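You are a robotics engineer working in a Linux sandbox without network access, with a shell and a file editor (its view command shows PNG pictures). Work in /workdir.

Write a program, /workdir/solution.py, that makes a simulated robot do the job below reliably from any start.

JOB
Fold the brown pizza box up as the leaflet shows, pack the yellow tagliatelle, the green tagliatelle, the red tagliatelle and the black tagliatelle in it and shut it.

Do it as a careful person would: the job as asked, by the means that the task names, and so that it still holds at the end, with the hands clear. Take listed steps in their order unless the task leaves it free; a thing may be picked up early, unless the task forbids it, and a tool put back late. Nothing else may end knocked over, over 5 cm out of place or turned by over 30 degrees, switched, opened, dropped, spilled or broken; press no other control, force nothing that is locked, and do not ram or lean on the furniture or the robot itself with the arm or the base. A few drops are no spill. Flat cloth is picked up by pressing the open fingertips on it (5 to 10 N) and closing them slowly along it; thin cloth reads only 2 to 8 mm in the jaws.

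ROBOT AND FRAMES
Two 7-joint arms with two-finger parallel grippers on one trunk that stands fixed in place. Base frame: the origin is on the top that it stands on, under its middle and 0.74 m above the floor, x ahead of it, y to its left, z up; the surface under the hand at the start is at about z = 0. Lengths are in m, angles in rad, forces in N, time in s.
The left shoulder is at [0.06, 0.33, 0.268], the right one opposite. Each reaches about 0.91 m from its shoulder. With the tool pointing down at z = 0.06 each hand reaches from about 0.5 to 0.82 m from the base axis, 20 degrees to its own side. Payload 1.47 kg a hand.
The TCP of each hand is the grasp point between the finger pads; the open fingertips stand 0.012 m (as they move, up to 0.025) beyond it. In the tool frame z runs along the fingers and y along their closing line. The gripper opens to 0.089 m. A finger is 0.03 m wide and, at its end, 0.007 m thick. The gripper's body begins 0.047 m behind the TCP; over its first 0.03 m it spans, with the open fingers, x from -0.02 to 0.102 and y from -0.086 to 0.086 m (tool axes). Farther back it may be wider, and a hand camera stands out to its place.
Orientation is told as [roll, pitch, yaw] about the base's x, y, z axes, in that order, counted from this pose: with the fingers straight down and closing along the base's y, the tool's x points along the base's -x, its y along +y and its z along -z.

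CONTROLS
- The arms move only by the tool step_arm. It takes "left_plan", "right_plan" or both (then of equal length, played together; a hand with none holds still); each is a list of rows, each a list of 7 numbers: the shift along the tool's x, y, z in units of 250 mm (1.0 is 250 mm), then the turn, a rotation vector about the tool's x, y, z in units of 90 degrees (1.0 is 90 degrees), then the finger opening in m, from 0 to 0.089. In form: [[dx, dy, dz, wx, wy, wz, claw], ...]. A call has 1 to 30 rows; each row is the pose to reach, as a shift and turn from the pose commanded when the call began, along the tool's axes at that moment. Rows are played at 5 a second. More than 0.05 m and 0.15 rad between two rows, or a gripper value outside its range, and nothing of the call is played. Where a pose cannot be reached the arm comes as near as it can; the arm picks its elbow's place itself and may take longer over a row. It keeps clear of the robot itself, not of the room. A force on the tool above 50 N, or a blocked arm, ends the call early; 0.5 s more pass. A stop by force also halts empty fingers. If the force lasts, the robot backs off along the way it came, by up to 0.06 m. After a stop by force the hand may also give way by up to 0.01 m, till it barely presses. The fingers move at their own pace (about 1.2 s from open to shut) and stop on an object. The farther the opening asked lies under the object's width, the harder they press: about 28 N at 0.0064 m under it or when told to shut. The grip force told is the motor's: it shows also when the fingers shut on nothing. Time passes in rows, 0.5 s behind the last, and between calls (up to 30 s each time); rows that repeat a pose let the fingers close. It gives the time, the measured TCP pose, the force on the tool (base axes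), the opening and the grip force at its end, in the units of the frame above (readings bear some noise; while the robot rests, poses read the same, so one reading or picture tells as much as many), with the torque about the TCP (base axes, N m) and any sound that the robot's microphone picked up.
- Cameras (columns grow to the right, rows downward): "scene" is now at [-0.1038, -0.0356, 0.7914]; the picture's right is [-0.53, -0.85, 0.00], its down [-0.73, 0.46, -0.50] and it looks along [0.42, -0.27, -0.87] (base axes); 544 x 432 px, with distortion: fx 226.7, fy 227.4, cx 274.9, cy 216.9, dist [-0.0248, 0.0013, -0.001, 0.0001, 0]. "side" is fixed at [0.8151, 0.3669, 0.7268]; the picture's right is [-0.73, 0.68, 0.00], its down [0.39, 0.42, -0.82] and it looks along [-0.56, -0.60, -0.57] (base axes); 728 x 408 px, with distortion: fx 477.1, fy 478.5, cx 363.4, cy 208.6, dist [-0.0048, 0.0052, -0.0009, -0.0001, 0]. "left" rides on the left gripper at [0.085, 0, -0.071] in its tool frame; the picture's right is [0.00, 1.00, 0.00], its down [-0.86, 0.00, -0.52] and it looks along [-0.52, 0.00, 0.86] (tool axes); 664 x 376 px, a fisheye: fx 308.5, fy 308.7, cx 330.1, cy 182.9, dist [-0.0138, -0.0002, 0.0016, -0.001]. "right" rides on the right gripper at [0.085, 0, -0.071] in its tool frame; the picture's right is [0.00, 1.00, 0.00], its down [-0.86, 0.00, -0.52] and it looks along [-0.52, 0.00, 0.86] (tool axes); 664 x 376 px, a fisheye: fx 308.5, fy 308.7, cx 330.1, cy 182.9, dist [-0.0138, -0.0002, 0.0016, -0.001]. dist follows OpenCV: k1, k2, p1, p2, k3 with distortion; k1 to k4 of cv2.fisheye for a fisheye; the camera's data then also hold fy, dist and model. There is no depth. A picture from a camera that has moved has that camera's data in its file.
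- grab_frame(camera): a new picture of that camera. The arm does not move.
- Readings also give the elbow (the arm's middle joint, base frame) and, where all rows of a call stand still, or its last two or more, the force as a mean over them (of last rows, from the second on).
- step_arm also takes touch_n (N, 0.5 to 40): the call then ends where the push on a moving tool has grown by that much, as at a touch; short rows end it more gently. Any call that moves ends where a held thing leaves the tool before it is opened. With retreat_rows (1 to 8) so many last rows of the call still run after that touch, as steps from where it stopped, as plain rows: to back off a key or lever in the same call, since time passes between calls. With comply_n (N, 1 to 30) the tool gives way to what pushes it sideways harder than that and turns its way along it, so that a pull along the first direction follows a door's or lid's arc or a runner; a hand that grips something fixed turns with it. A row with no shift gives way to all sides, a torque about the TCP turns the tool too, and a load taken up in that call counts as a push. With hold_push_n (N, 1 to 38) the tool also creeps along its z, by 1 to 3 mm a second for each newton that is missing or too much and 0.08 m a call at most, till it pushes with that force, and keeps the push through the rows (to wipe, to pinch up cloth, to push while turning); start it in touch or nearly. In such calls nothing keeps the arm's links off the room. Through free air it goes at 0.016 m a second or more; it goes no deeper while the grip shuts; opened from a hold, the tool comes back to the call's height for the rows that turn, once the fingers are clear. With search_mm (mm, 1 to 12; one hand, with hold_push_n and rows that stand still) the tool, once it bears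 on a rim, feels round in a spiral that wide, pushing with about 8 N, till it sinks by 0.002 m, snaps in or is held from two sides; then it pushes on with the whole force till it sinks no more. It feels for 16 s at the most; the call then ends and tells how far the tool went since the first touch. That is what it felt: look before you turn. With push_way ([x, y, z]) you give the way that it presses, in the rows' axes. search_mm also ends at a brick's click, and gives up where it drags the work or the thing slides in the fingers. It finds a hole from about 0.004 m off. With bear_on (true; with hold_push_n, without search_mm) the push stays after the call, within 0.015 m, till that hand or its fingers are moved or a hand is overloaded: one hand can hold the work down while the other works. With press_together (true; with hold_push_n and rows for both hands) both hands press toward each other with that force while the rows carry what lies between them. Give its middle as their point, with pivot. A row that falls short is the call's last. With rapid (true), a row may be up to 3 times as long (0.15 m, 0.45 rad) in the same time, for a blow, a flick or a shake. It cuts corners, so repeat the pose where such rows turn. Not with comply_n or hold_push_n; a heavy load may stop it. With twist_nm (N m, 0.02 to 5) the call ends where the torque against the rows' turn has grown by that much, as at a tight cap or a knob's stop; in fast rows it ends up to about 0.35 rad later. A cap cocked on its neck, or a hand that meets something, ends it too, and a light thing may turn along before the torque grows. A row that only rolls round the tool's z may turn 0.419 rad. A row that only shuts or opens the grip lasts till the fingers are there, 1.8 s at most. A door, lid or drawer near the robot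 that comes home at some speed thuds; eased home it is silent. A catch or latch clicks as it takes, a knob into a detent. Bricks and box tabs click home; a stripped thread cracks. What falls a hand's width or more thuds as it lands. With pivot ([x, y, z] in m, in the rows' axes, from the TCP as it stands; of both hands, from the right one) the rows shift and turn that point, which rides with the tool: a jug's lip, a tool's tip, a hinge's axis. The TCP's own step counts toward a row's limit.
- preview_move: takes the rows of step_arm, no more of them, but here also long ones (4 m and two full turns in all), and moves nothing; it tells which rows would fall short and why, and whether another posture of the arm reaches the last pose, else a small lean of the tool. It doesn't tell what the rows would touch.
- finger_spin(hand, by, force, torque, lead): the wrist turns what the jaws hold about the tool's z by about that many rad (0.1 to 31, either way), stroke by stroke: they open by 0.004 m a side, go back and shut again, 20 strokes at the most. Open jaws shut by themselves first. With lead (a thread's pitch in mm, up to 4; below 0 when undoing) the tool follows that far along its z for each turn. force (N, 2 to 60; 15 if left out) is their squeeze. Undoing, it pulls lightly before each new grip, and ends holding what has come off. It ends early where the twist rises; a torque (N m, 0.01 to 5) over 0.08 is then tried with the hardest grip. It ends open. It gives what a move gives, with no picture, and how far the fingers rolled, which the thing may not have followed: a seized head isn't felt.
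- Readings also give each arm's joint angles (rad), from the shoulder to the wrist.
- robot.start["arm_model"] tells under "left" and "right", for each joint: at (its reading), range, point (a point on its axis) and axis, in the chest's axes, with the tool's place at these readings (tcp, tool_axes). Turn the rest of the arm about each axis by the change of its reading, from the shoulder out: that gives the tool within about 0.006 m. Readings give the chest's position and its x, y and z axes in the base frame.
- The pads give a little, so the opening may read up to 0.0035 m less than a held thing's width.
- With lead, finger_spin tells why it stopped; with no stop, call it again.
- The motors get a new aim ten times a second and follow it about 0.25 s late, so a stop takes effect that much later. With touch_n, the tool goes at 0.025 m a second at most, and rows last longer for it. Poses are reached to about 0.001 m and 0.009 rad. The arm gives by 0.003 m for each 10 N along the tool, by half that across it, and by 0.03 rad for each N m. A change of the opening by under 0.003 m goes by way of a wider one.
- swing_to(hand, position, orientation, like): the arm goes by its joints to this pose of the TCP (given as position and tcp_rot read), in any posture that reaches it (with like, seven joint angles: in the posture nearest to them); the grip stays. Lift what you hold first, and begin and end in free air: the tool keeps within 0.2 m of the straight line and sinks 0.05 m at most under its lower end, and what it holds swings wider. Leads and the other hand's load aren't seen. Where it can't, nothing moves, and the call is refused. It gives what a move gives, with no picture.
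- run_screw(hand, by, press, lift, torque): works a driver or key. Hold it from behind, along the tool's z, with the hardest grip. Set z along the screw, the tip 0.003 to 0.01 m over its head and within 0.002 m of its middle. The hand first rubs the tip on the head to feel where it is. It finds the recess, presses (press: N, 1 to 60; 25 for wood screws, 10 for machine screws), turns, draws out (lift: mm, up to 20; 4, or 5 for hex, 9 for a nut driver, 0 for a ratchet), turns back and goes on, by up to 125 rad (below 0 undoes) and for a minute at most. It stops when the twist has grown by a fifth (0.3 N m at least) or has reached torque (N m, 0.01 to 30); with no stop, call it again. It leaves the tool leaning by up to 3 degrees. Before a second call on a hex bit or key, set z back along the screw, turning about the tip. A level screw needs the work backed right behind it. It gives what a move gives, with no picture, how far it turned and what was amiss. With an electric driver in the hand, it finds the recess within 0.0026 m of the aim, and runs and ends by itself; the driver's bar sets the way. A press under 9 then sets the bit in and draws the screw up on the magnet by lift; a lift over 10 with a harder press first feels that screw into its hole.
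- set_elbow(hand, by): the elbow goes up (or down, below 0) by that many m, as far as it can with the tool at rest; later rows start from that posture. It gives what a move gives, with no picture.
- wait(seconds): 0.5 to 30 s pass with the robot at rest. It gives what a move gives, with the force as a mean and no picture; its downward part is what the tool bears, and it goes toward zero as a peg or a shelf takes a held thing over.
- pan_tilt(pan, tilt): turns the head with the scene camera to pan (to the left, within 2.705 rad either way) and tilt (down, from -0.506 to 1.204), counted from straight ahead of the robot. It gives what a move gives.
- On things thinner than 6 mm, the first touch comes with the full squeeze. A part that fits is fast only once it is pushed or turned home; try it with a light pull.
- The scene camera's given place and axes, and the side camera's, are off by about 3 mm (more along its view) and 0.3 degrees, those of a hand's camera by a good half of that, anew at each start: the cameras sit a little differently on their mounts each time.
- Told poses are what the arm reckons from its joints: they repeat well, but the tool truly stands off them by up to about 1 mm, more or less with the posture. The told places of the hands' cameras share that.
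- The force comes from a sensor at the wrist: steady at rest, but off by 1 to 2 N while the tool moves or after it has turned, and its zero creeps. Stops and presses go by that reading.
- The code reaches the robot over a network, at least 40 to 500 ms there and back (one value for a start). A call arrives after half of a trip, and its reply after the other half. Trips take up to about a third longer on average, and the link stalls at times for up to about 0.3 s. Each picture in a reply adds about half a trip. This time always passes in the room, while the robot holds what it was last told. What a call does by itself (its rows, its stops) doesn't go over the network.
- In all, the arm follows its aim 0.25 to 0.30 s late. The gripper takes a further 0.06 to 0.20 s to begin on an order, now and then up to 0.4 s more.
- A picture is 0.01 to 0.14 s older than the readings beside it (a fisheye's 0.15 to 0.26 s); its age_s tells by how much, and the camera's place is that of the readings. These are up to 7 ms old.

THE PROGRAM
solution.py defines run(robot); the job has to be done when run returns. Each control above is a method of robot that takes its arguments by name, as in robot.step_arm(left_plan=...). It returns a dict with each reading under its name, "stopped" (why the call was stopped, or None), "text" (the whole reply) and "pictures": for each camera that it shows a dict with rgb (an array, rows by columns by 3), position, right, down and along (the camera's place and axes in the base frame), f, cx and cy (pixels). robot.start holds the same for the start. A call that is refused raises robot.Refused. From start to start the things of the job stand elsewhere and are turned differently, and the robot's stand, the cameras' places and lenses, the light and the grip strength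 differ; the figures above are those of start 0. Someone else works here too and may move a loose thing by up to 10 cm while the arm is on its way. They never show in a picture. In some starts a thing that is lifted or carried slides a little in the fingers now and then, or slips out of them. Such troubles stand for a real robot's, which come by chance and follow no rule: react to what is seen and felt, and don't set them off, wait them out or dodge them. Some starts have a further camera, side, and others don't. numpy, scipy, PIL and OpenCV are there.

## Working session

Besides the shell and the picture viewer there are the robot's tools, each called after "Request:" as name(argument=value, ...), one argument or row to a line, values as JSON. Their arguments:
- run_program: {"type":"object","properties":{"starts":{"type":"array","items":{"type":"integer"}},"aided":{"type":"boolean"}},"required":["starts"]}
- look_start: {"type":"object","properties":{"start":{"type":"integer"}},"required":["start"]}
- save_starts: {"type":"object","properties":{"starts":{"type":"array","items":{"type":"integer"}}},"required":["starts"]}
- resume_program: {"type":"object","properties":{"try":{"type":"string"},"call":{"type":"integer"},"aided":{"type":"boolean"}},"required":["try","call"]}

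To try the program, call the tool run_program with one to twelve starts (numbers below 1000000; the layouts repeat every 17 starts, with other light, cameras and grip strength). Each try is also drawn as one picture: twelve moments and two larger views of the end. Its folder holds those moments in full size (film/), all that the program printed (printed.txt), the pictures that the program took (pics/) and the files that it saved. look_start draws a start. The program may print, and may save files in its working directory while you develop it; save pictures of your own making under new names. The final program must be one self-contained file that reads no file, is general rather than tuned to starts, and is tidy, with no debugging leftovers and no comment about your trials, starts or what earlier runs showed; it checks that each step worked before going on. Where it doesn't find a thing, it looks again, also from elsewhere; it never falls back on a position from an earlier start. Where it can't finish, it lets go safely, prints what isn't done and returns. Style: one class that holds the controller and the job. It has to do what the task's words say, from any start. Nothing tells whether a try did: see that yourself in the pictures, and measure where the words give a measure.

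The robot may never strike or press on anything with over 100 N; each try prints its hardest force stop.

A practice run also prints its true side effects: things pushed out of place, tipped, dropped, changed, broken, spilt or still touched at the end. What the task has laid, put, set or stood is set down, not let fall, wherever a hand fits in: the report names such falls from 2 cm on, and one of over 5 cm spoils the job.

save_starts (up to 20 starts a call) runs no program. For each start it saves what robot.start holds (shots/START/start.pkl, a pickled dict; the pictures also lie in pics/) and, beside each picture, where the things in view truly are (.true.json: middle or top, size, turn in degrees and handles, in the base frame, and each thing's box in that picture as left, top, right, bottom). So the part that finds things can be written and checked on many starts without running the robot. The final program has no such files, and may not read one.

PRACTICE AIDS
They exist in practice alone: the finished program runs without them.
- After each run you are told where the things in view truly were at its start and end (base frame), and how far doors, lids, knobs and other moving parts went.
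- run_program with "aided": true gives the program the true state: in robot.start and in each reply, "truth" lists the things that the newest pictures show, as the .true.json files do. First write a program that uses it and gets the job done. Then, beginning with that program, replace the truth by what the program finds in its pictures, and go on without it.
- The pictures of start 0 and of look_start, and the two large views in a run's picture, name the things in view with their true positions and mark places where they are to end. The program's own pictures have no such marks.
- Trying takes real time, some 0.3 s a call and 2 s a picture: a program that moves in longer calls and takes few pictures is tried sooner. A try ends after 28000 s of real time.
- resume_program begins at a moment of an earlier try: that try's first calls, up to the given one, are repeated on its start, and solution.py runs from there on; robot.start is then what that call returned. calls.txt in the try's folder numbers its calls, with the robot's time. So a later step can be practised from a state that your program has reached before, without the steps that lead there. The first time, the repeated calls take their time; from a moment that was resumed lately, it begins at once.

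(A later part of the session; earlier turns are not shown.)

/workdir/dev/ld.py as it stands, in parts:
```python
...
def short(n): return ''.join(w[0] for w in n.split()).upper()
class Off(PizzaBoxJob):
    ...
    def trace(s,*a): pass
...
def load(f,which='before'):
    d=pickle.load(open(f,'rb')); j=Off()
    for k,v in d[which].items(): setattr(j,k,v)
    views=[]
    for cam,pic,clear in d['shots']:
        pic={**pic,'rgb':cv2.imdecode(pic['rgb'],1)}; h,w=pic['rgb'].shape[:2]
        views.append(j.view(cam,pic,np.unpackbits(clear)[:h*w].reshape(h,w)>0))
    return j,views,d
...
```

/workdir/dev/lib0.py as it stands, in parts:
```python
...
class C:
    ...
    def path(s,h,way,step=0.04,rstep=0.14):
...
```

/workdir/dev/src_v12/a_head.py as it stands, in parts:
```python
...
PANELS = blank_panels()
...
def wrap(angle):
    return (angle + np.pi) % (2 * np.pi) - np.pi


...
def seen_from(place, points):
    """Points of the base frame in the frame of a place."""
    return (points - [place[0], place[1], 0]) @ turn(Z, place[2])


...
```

View /workdir/runs/073_start210/film.png

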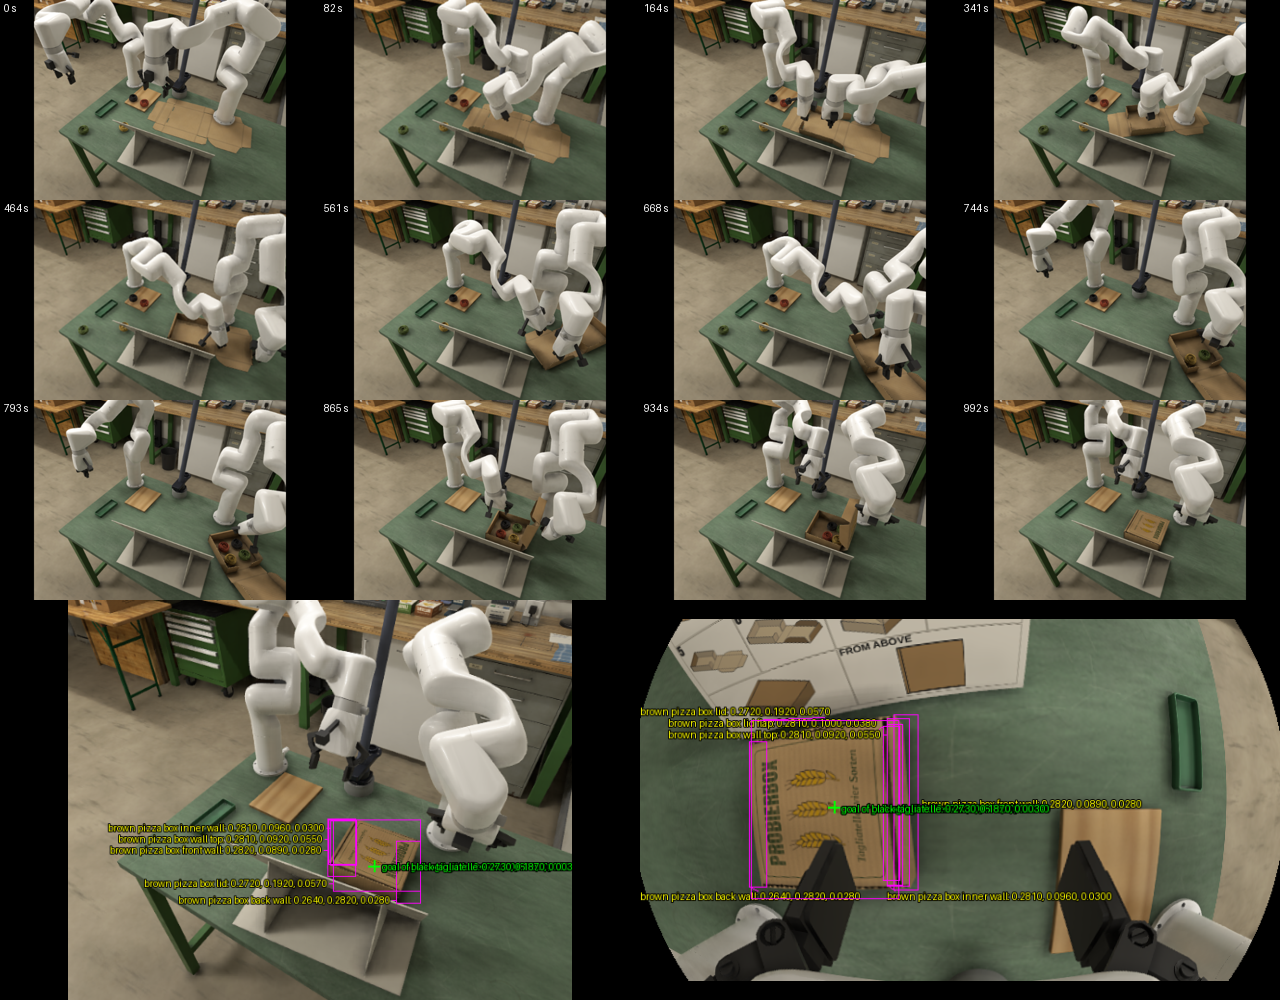

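View /workdir/runs/073_start217/film.png

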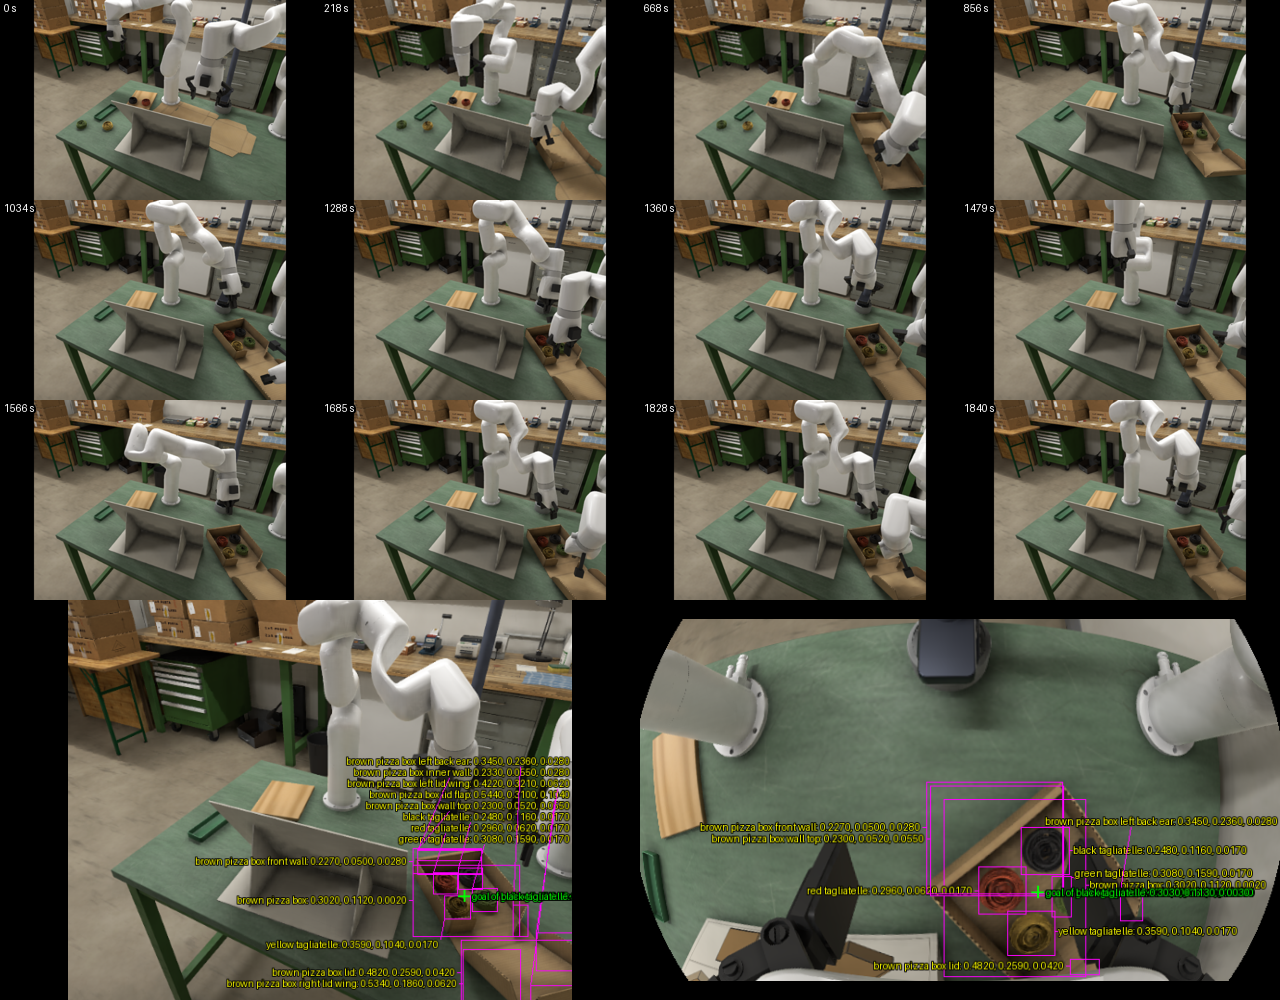

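```bash
cd /workdir; python - <<'EOF'
import re,glob,os
def times(run):
    calls=[l.split() for l in open(f'runs/{run}/calls.txt')]
    grabs=[(int(c[0]),float(c[1])) for c in calls if c[3]=='grab_frame']
    pics=sorted(glob.glob(f'runs/{run}/pics/*.png'),key=lambda f:(int(os.path.basename(f).split('_')[0]),f))
    return calls,grabs,pics
for run,a,b in (('073_start217',260,380),('073_start210',790,995)):
    calls,grabs,pics=times(run); print(run,len(grabs),len(pics),[os.path.basename(p) for p in pics[:8]])
    pics=pics[len(pics)-len(grabs):]
    print([(n,t,os.path.basename(p)[:-4]) for (n,t),p in zip(grabs,pics) if a<=t<=b])
    print(' '.join(f'{c[0]}:{float(c[1]):.0f}{c[3][:2]}' for c in calls if a<=float(c[1])<=b))
EOF
cat runs/073_start210/pics/677_left.json | head -c 900; cat dev/mont.py
```

```text
073_start217 311 315 ['000_left.png', '000_right.png', '000_scene.png', '000_side.png', '005_right.png', '007_left.png', '010_left.png', '012_right.png']
[(148, 261.6, '170_scene'), (149, 262.2, '171_left'), (150, 262.8, '172_right'), (153, 269.2, '175_scene'), (154, 269.8, '176_left'), (155, 270.4, '177_right'), (166, 291.3, '189_scene'), (167, 291.9, '190_left'), (168, 292.5, '191_right'), (171, 298.2, '194_right'), (174, 304.4, '197_left'), (175, 305.0, '198_scene'), (176, 305.5, '199_left'), (177, 306.1, '200_right'), (182, 318.4, '205_scene'), (183, 319.1, '206_left'), (184, 319.7, '207_right'), (195, 337.2, '219_scene'), (196, 337.8, '220_left'), (197, 338.4, '221_right'), (201, 346.2, '225_scene'), (202, 346.8, '226_left'), (203, 347.4, '227_right'), (216, 375.4, '241_scene'), (217, 375.9, '242_left'), (218, 376.6, '243_right')]
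147:261st 148:262gr 149:262gr 150:263gr 151:266sw 152:269sw 153:269gr 154:270gr 155:270gr 156:272st 157:273st 158:274st 159:276st 160:277st 161:280st 162:286wa 163:288st 164:289st 165:291st 166:291gr 167:292gr 168:292gr 169:296sw 170:298st 171:298gr 172:302sw 173:304st 174:304gr 175:305gr 176:306gr 177:306gr 178:311st 179:314st 180:316sw 181:318sw 182:318gr 183:319gr 184:320gr 185:322st 186:323st 187:324st 188:325st 189:326st 190:330st 191:332wa 192:334st 193:335st 194:337st 195:337gr 196:338gr 197:338gr 198:342sw 199:343sw 200:346sw 201:346gr 202:347gr 203:347gr 204:349st 205:350st 206:352st 207:353st 208:354st 209:358st 210:363wa 211:366st 212:370wa 213:372st 214:373st 215:375st 216:375gr 217:376gr 218:377gr
073_start210 189 193 ['000_left.png', '000_right.png', '000_scene.png', '000_side.png', '004_right.png', '007_left.png', '009_right.png', '012_right.png']
[(513, 793.4, '545_scene'), (514, 793.6, '546_left'), (515, 793.8, '547_right'), (518, 801.1, '550_scene'), (519, 801.3, '551_left'), (520, 801.5, '552_right'), (530, 815.2, '562_scene'), (531, 815.4, '563_left'), (532, 815.6, '564_right'), (536, 825.5, '568_scene'), (537, 825.6, '569_left'), (538, 825.9, '570_right'), (561, 865.0, '593_scene'), (562, 865.2, '594_left'), (563, 865.4, '595_right'), (565, 867.9, '597_right'), (568, 872.6, '600_left'), (569, 872.8, '601_scene'), (570, 873.1, '602_left'), (571, 873.3, '603_right'), (576, 885.4, '608_scene'), (577, 885.6, '609_left'), (578, 885.8, '610_right'), (599, 925.5, '631_scene'), (600, 925.8, '632_left'), (601, 926.0, '633_right'), (603, 928.5, '635_right'), (606, 934.1, '638_left'), (607, 934.3, '639_scene'), (608, 934.5, '640_left'), (609, 934.7, '641_right'), (614, 944.8, '646_scene'), (615, 945.0, '647_left'), (616, 945.2, '648_right'), (638, 983.9, '670_scene'),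 (639, 984.1, '671_left'), (640, 984.3, '672_right'), (642, 986.8, '674_right'), (645, 990.9, '677_left'), (646, 991.0, '678_scene'), (647, 991.2, '679_left'), (648, 991.4, '680_right')]
510:791st 511:792st 512:793st 513:793gr 514:794gr 515:794gr 516:799st 517:801sw 518:801gr 519:801gr 520:802gr 521:803st 522:805st 523:806st 524:808st 525:810st 526:811st 527:813st 528:814st 529:815st 530:815gr 531:815gr 532:816gr 533:818st 534:821sw 535:825sw 536:826gr 537:826gr 538:826gr 539:827st 540:828st 541:829st 542:830st 543:831st 544:832st 545:832st 546:839st 547:841st 548:843st 549:847wa 550:848st 551:850st 552:851st 553:853st 554:854st 555:855st 556:857st 557:859st 558:862st 559:864st 560:865st 561:865gr 562:865gr 563:865gr 564:868sw 565:868gr 566:870sw 567:872st 568:873gr 569:873gr 570:873gr 571:873gr 572:877st 573:879st 574:883sw 575:885sw 576:885gr 577:886gr 578:886gr 579:887st 580:888st 581:889st 582:890st 583:891st 584:898st 585:899st 586:902st 587:906wa 588:906st 589:910st 590:911st 591:913st 592:915st 593:916st 594:917st 595:920st 596:923st 597:924st 598:926st 599:926gr 600:926gr 601:926gr 602:928sw 603:928gr 604:932sw 605:934st 606:934gr 607:934gr 608:934gr 609:935gr 610:939st 611:941st 612:943sw 613:945sw 614:945gr 615:945gr 616:945gr 617:947st 618:948st 619:949st 620:949st 621:950st 622:951st 623:958st 624:959st 625:962st 626:966wa 627:967st 628:969st 629:970st 630:972st 631:973st 632:974st 633:976st 634:978st 635:981st 636:982st 637:984st 638:984gr 639:984gr 640:984gr 641:987sw 642:987gr 643:989sw 644:991st 645:991gr 646:991gr 647:991gr 648:991gr
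{"position": [0.2561, 0.3878, 0.3596], "right": [-0.001, 1.0, 0.0009], "down": [1.0, 0.001, -0.0059], "along": [-0.0059, 0.0009, -1.0], "f": 308.5, "cx": 330.1, "cy": 182.9, "fy": 308.7, "dist": [-0.0138, -0.0002, 0.0016, -0.001], "model": "fisheye", "age_s": 0.186}import sys,cv2,numpy as np,glob,os
def mont(files,out,cols=2,scale=1.0,rot=False):
    ims=[]
    for f in files:
        im=cv2.imread(f)
        if rot: im=im[::-1,::-1].copy()
        im=cv2.resize(im,None,fx=scale,fy=scale,interpolation=cv2.INTER_CUBIC if scale>1 else cv2.INTER_AREA)
        cv2.putText(im,os.path.basename(f)[:-4],(5,16),0,0.55,(0,0,255),2); ims.append(im)
    H=max(i.shape[0] for i in ims);W=max(i.shape[1] for i in ims)
    ims=[cv2.copyMakeBorder(i,0,H-i.shape[0],0,W-i.shape[1],0) for i in ims]
    while len(ims)%cols: ims.append(ims[0]*0)
    cv2.imwrite(out,np.vstack([np.hstack(ims[i:i+cols]) for i in range(0,len(ims),cols)]))
if __name__=='__main__':
    mont(sys.argv[3:],'/workdir/pics/m.png',int(sys.argv[1]),float(sys.argv[2]))
```

```bash
cd /workdir; P=runs/073_start217/pics; python dev/mont.py 3 0.9 $P/175_scene.png $P/189_scene.png $P/194_right.png $P/197_left.png $P/206_left.png $P/207_right.png $P/219_scene.png $P/220_left.png $P/221_right.png $P/225_scene.png $P/226_left.png $P/227_right.png; cp pics/m.png pics/m217.png; P=runs/073_start210/pics; python dev/mont.py 3 0.9 $P/568_scene.png $P/593_scene.png $P/594_left.png $P/597_right.png $P/600_left.png $P/631_scene.png $P/635_right.png $P/638_left.png $P/670_scene.png $P/672_right.png $P/674_right.png $P/677_left.png; cp pics/m.png pics/m210.png
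```

```text
(no output)
```

View /workdir/pics/m217.png

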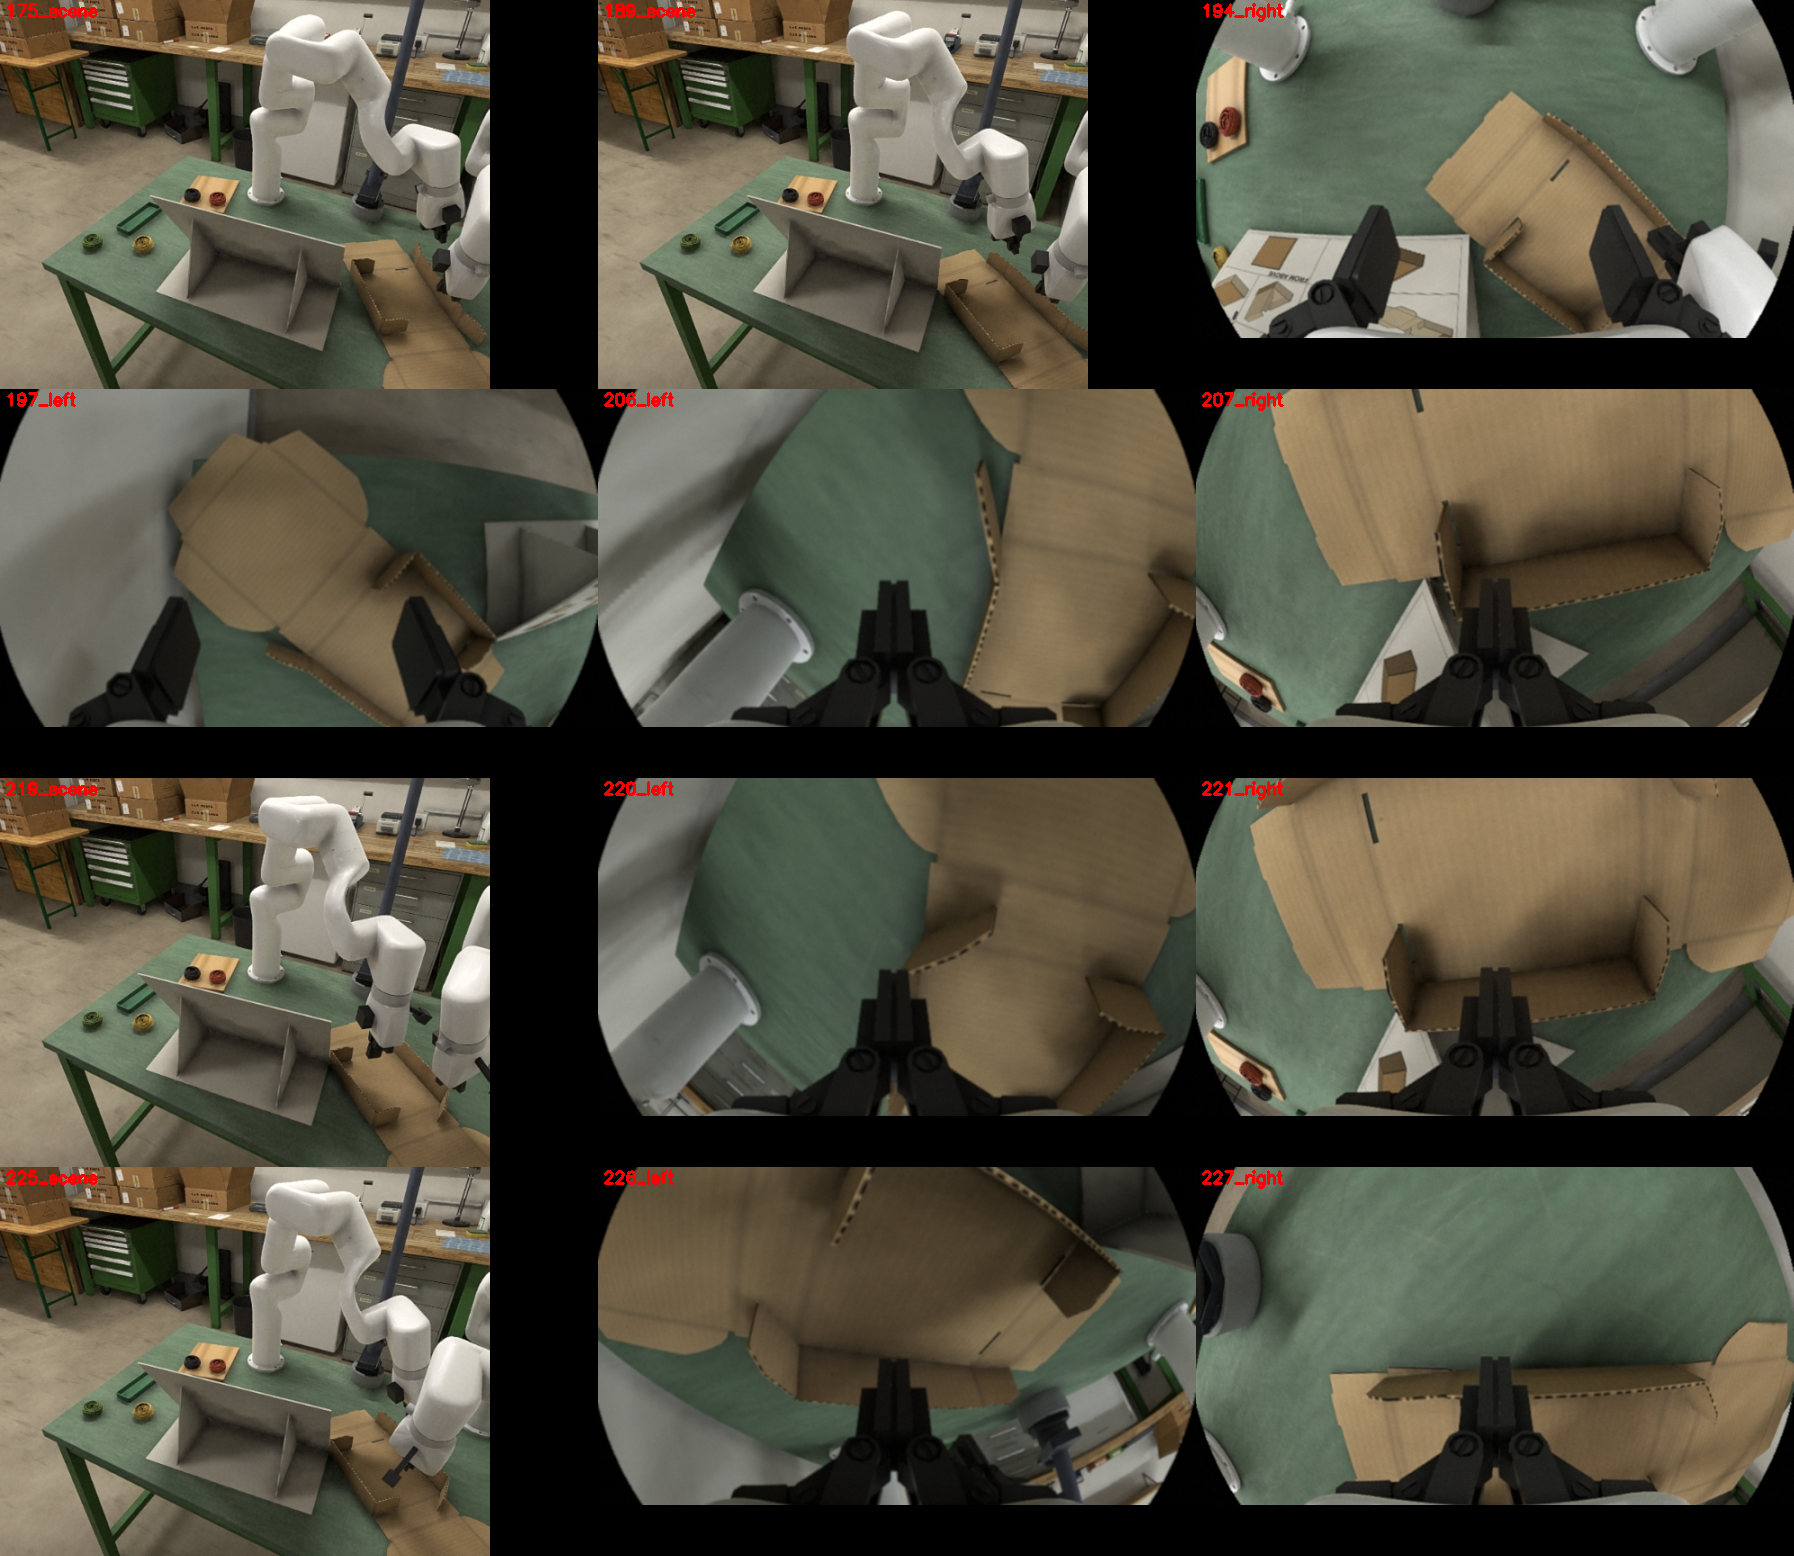

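View /workdir/pics/m210.png

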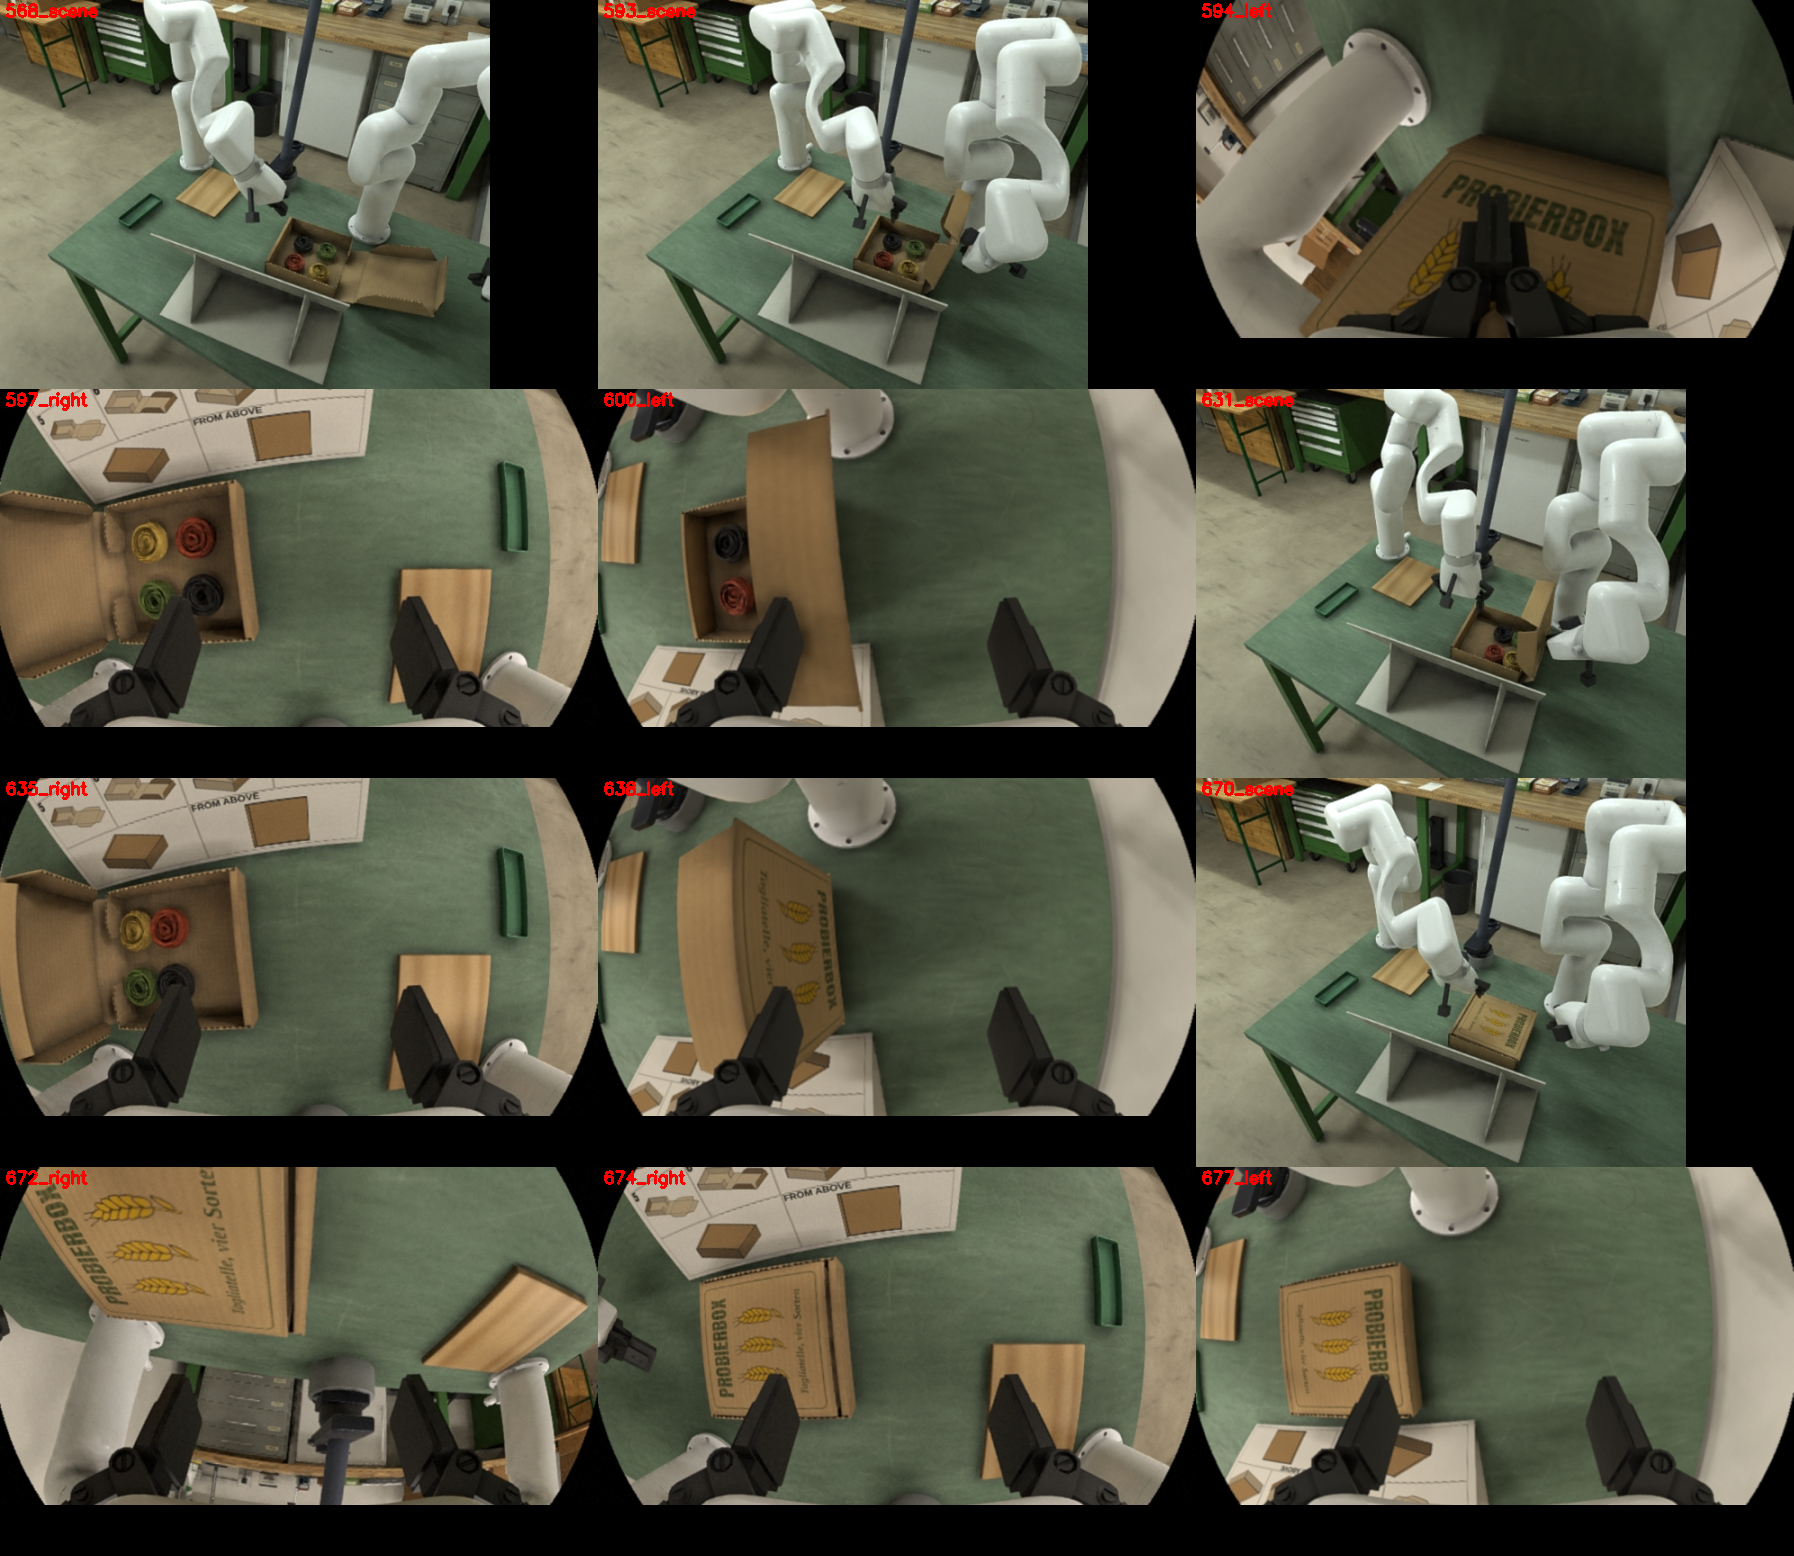

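```bash
cd /workdir; cat > /tmp/t2.py <<'EOF'
exec(open('/workdir/dev/ld.py').read())
rows=[];bw=[]
for run in sorted(glob.glob('/workdir/runs/0[67]*_start*')):
    fs=sorted(glob.glob(run+'/look*.pkl'))
    if not fs or not os.path.exists(run+'/trace.txt'): continue
    steps=[l for l in open(run+'/trace.txt') if 'STEP' in l]
    ds=[]
    for f in fs:
        d=pickle.load(open(f,'rb')); d.pop('shots'); ds.append(d)
    for a,b in zip(ds,ds[1:]):
        if a['tplace'] is None or b['tag']!='after': continue
        n=a['tag'][7:]
        if 'ear' in n:
            side=PANELS[n][0]; wall='front wall' if 'front' in n else 'back wall'
            st=[l for l in steps if n in l and abs(float(l.split()[0])-a['now']['clock'])<6]
            m=re.search(r'ear [\d.]+ (\w+) (\d+) (.*)',st[0]) if st else None
            sh=seen_from(a['tplace'],b['tplace']*[1,1,0])[:2]*1000; e=seen_from(a['tplace'],a['after']['place']*[1,1,0])[:2]*1000
            rows.append((run[-12:],short(n),a['tfolds'][side],a['after']['folds'][side],a['tfolds'][n],a['tfolds'][wall],a['tfolds']['lid' if 'back' in n else 'inner wall'],np.linalg.norm(sh),np.degrees(wrap(b['tplace'][2]-a['tplace'][2])),b['tfolds'][n],b['after']['folds'][n],int(m[2]) if m else -1,e.round(),m[3] if m else ''))
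        if n=='back wall': bw.append((round(b['after']['folds']['back wall']),round(b['tfolds']['back wall']),round(b['after']['folds']['lid']),round(b['tfolds']['lid'])))
print(len(rows),'run ear side(true,bel) ear wall next | shove turn | ear after true,seen | stroke')
f=lambda r:'%s %s side %.1f/%.0f ear %.0f wall %.1f %.1f | %.0f %.1f | %.0f %.0f | %d %s %s'%r
for r in rows:
    if r[7]>6 or r[9]<78: print(f(r))
ok=[r for r in rows if not(r[7]>6 or r[9]<78)]
A=np.array([r[2:12] for r in ok],float); print('ok pct'); print(np.percentile(A,[0,5,25,50,75,95,100],axis=0).round(1)); print(Counter(r[11] for r in ok))
print(np.histogram(A[:,0],[70,84,86,87,88,89,90,91,95,120]))
print(bw)
EOF
timeout 250 python /tmp/t2.py
```

```text
170 run ear side(true,bel) ear wall next | shove turn | ear after true,seen | stroke
061_start100 LFE side 86.2/88 ear -9 wall 0.0 -0.0 | 58 15.8 | 7 7 | 1 [-1.  1.] [-0.052  0.068  0.031]
/061_start85 LBE side 88.5/88 ear -20 wall 0.1 -0.0 | 36 -3.3 | 67 68 | 9 [ 1. -0.] [ 0.005 -0.067  0.028]
/061_start97 RFE side 86.8/88 ear -11 wall 0.0 -0.0 | 11 -2.4 | 91 89 | 10 [-1.  1.] [-0.061  0.066  0.031]
067_start102 LBE side 88.0/88 ear -18 wall 0.1 -0.2 | 57 -9.6 | 17 15 | 9 [2. 1.] [ 0.005 -0.067  0.031]
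067_start107 LBE side 87.8/112 ear -14 wall 0.0 -0.0 | 4 0.4 | -11 -1 | 0 [-0. -0.] [ 0.055 -0.06   0.027]
067_start108 RBE side 87.4/88 ear -12 wall 0.2 -0.3 | 19 0.8 | 89 89 | 14 [-0.  0.] [-0.061 -0.066  0.031]
067_start111 RFE side 85.9/88 ear -9 wall -0.0 0.0 | 8 -3.4 | 87 67 | 2 [-1.  3.] [0.052 0.068 0.031]
067_start114 LBE side 88.0/88 ear -19 wall 0.1 -0.0 | 25 -4.6 | 88 89 | 9 [0. 2.] [ 0.005 -0.067  0.031]
067_start118 LBE side 88.7/88 ear -24 wall 0.0 -0.0 | 7 -1.8 | 85 85 | 10 [ 1. -1.] [ 0.061 -0.066  0.031]
072_start120 LBE side 84.1/88 ear -6 wall -0.1 0.0 | 60 -6.0 | 20 20 | 9 [2. 2.] [ 0.005 -0.067  0.028]
072_start120 LFE side 84.0/87 ear -6 wall 0.1 -0.0 | 62 3.1 | 20 20 | 15 [0. 0.] [0.055 0.06  0.027]
072_start121 LFE side 86.6/88 ear -13 wall 0.0 -0.0 | 6 0.7 | 98 96 | 1 [-3. -1.] [0.055 0.06  0.027]
072_start125 LFE side 89.1/87 ear 3 wall 0.0 1.1 | 71 -0.5 | 10 1 | 9 [-2.  1.] [0.061 0.066 0.031]
072_start140 RBE side 89.7/80 ear -25 wall -0.2 0.1 | 6 2.1 | 94 84 | 6 [-1. -1.] [ 0.052 -0.068  0.031]
ok pct
[[ 74.8   1.8 -67.5  -0.3  -0.4   0.   -3.3  78.   72.2   0. ]
 [ 76.7  76.8 -26.8   0.   -0.2   0.   -0.3  80.1  76.6   0. ]
 [ 79.5  79.9 -19.9   0.    0.    0.   -0.1  81.9  81.6   4. ]
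 [ 86.6  83.6 -11.6   0.   -0.    1.    0.   83.   84.    8. ]
 [ 87.6  88.   -9.8   0.1   0.    1.    0.1  85.9  86.7  12. ]
 [ 89.8  88.   -6.8   0.2   0.1   2.9   0.5  93.   96.1  14. ]
 [ 91.1  90.   67.    0.4   1.2   5.8   2.   96.8 109.   15. ]]
Counter({0: 22, 4: 21, 8: 21, 12: 19, 14: 17, 6: 12, 10: 12, 2: 8, 5: 7, 9: 6, 13: 5, 7: 2, 1: 2, 3: 1, 15: 1})
(array([48, 12, 31, 29, 14, 21,  0,  1,  0]), array([ 70,  84,  86,  87,  88,  89,  90,  91,  95, 120]))
[(14, 17, 0, -2), (15, 19, 3, -8), (14, 0, 1, -18), (14, 0, 4, -11), (16, 20, -2, -18), (14, 16, -1, -1), (16, 18, 0, -6), (19, 20, -3, -13), (13, 0, 3, 23), (14, 21, 4, -14), (15, 19, 1, -12), (14, 0, 4, -12), (15, 0, -3, -23), (13, 0, 3, -7), (13, 0, -1, 0), (14, 0, 1, -3), (14, 19, 5, -11), (16, 18, 0, -5), (16, 18, 0, -7), (16, 0, -2, -5), (15, 17, -2, -3), (18, 24, -12, -33), (23, 26, -19, -41), (27, 26, -25, -34), (25, 24, -26, -34), (23, 21, -26, -35), (23, 22, -25, -35), (23, 22, -26, -36), (17, 0, 1, 14), (21, 22, 2, -1), (16, 17, -1, 15), (25, 38, 1, 15), (20, 18, 1, -2), (15, 20, 4, 14), (18, 0, 2, 16), (26, 0, 0, -2), (13, 0, 1, 14), (12, 0, 0, 13), (19, 22, 3, -2), (24, 37, 3, 2), (22, 24, 6, 4), (13, 18, 4, 15), (15, 0, 3, -1), (19, 22, 3, -1), (22, 24, 6, 4)]
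```

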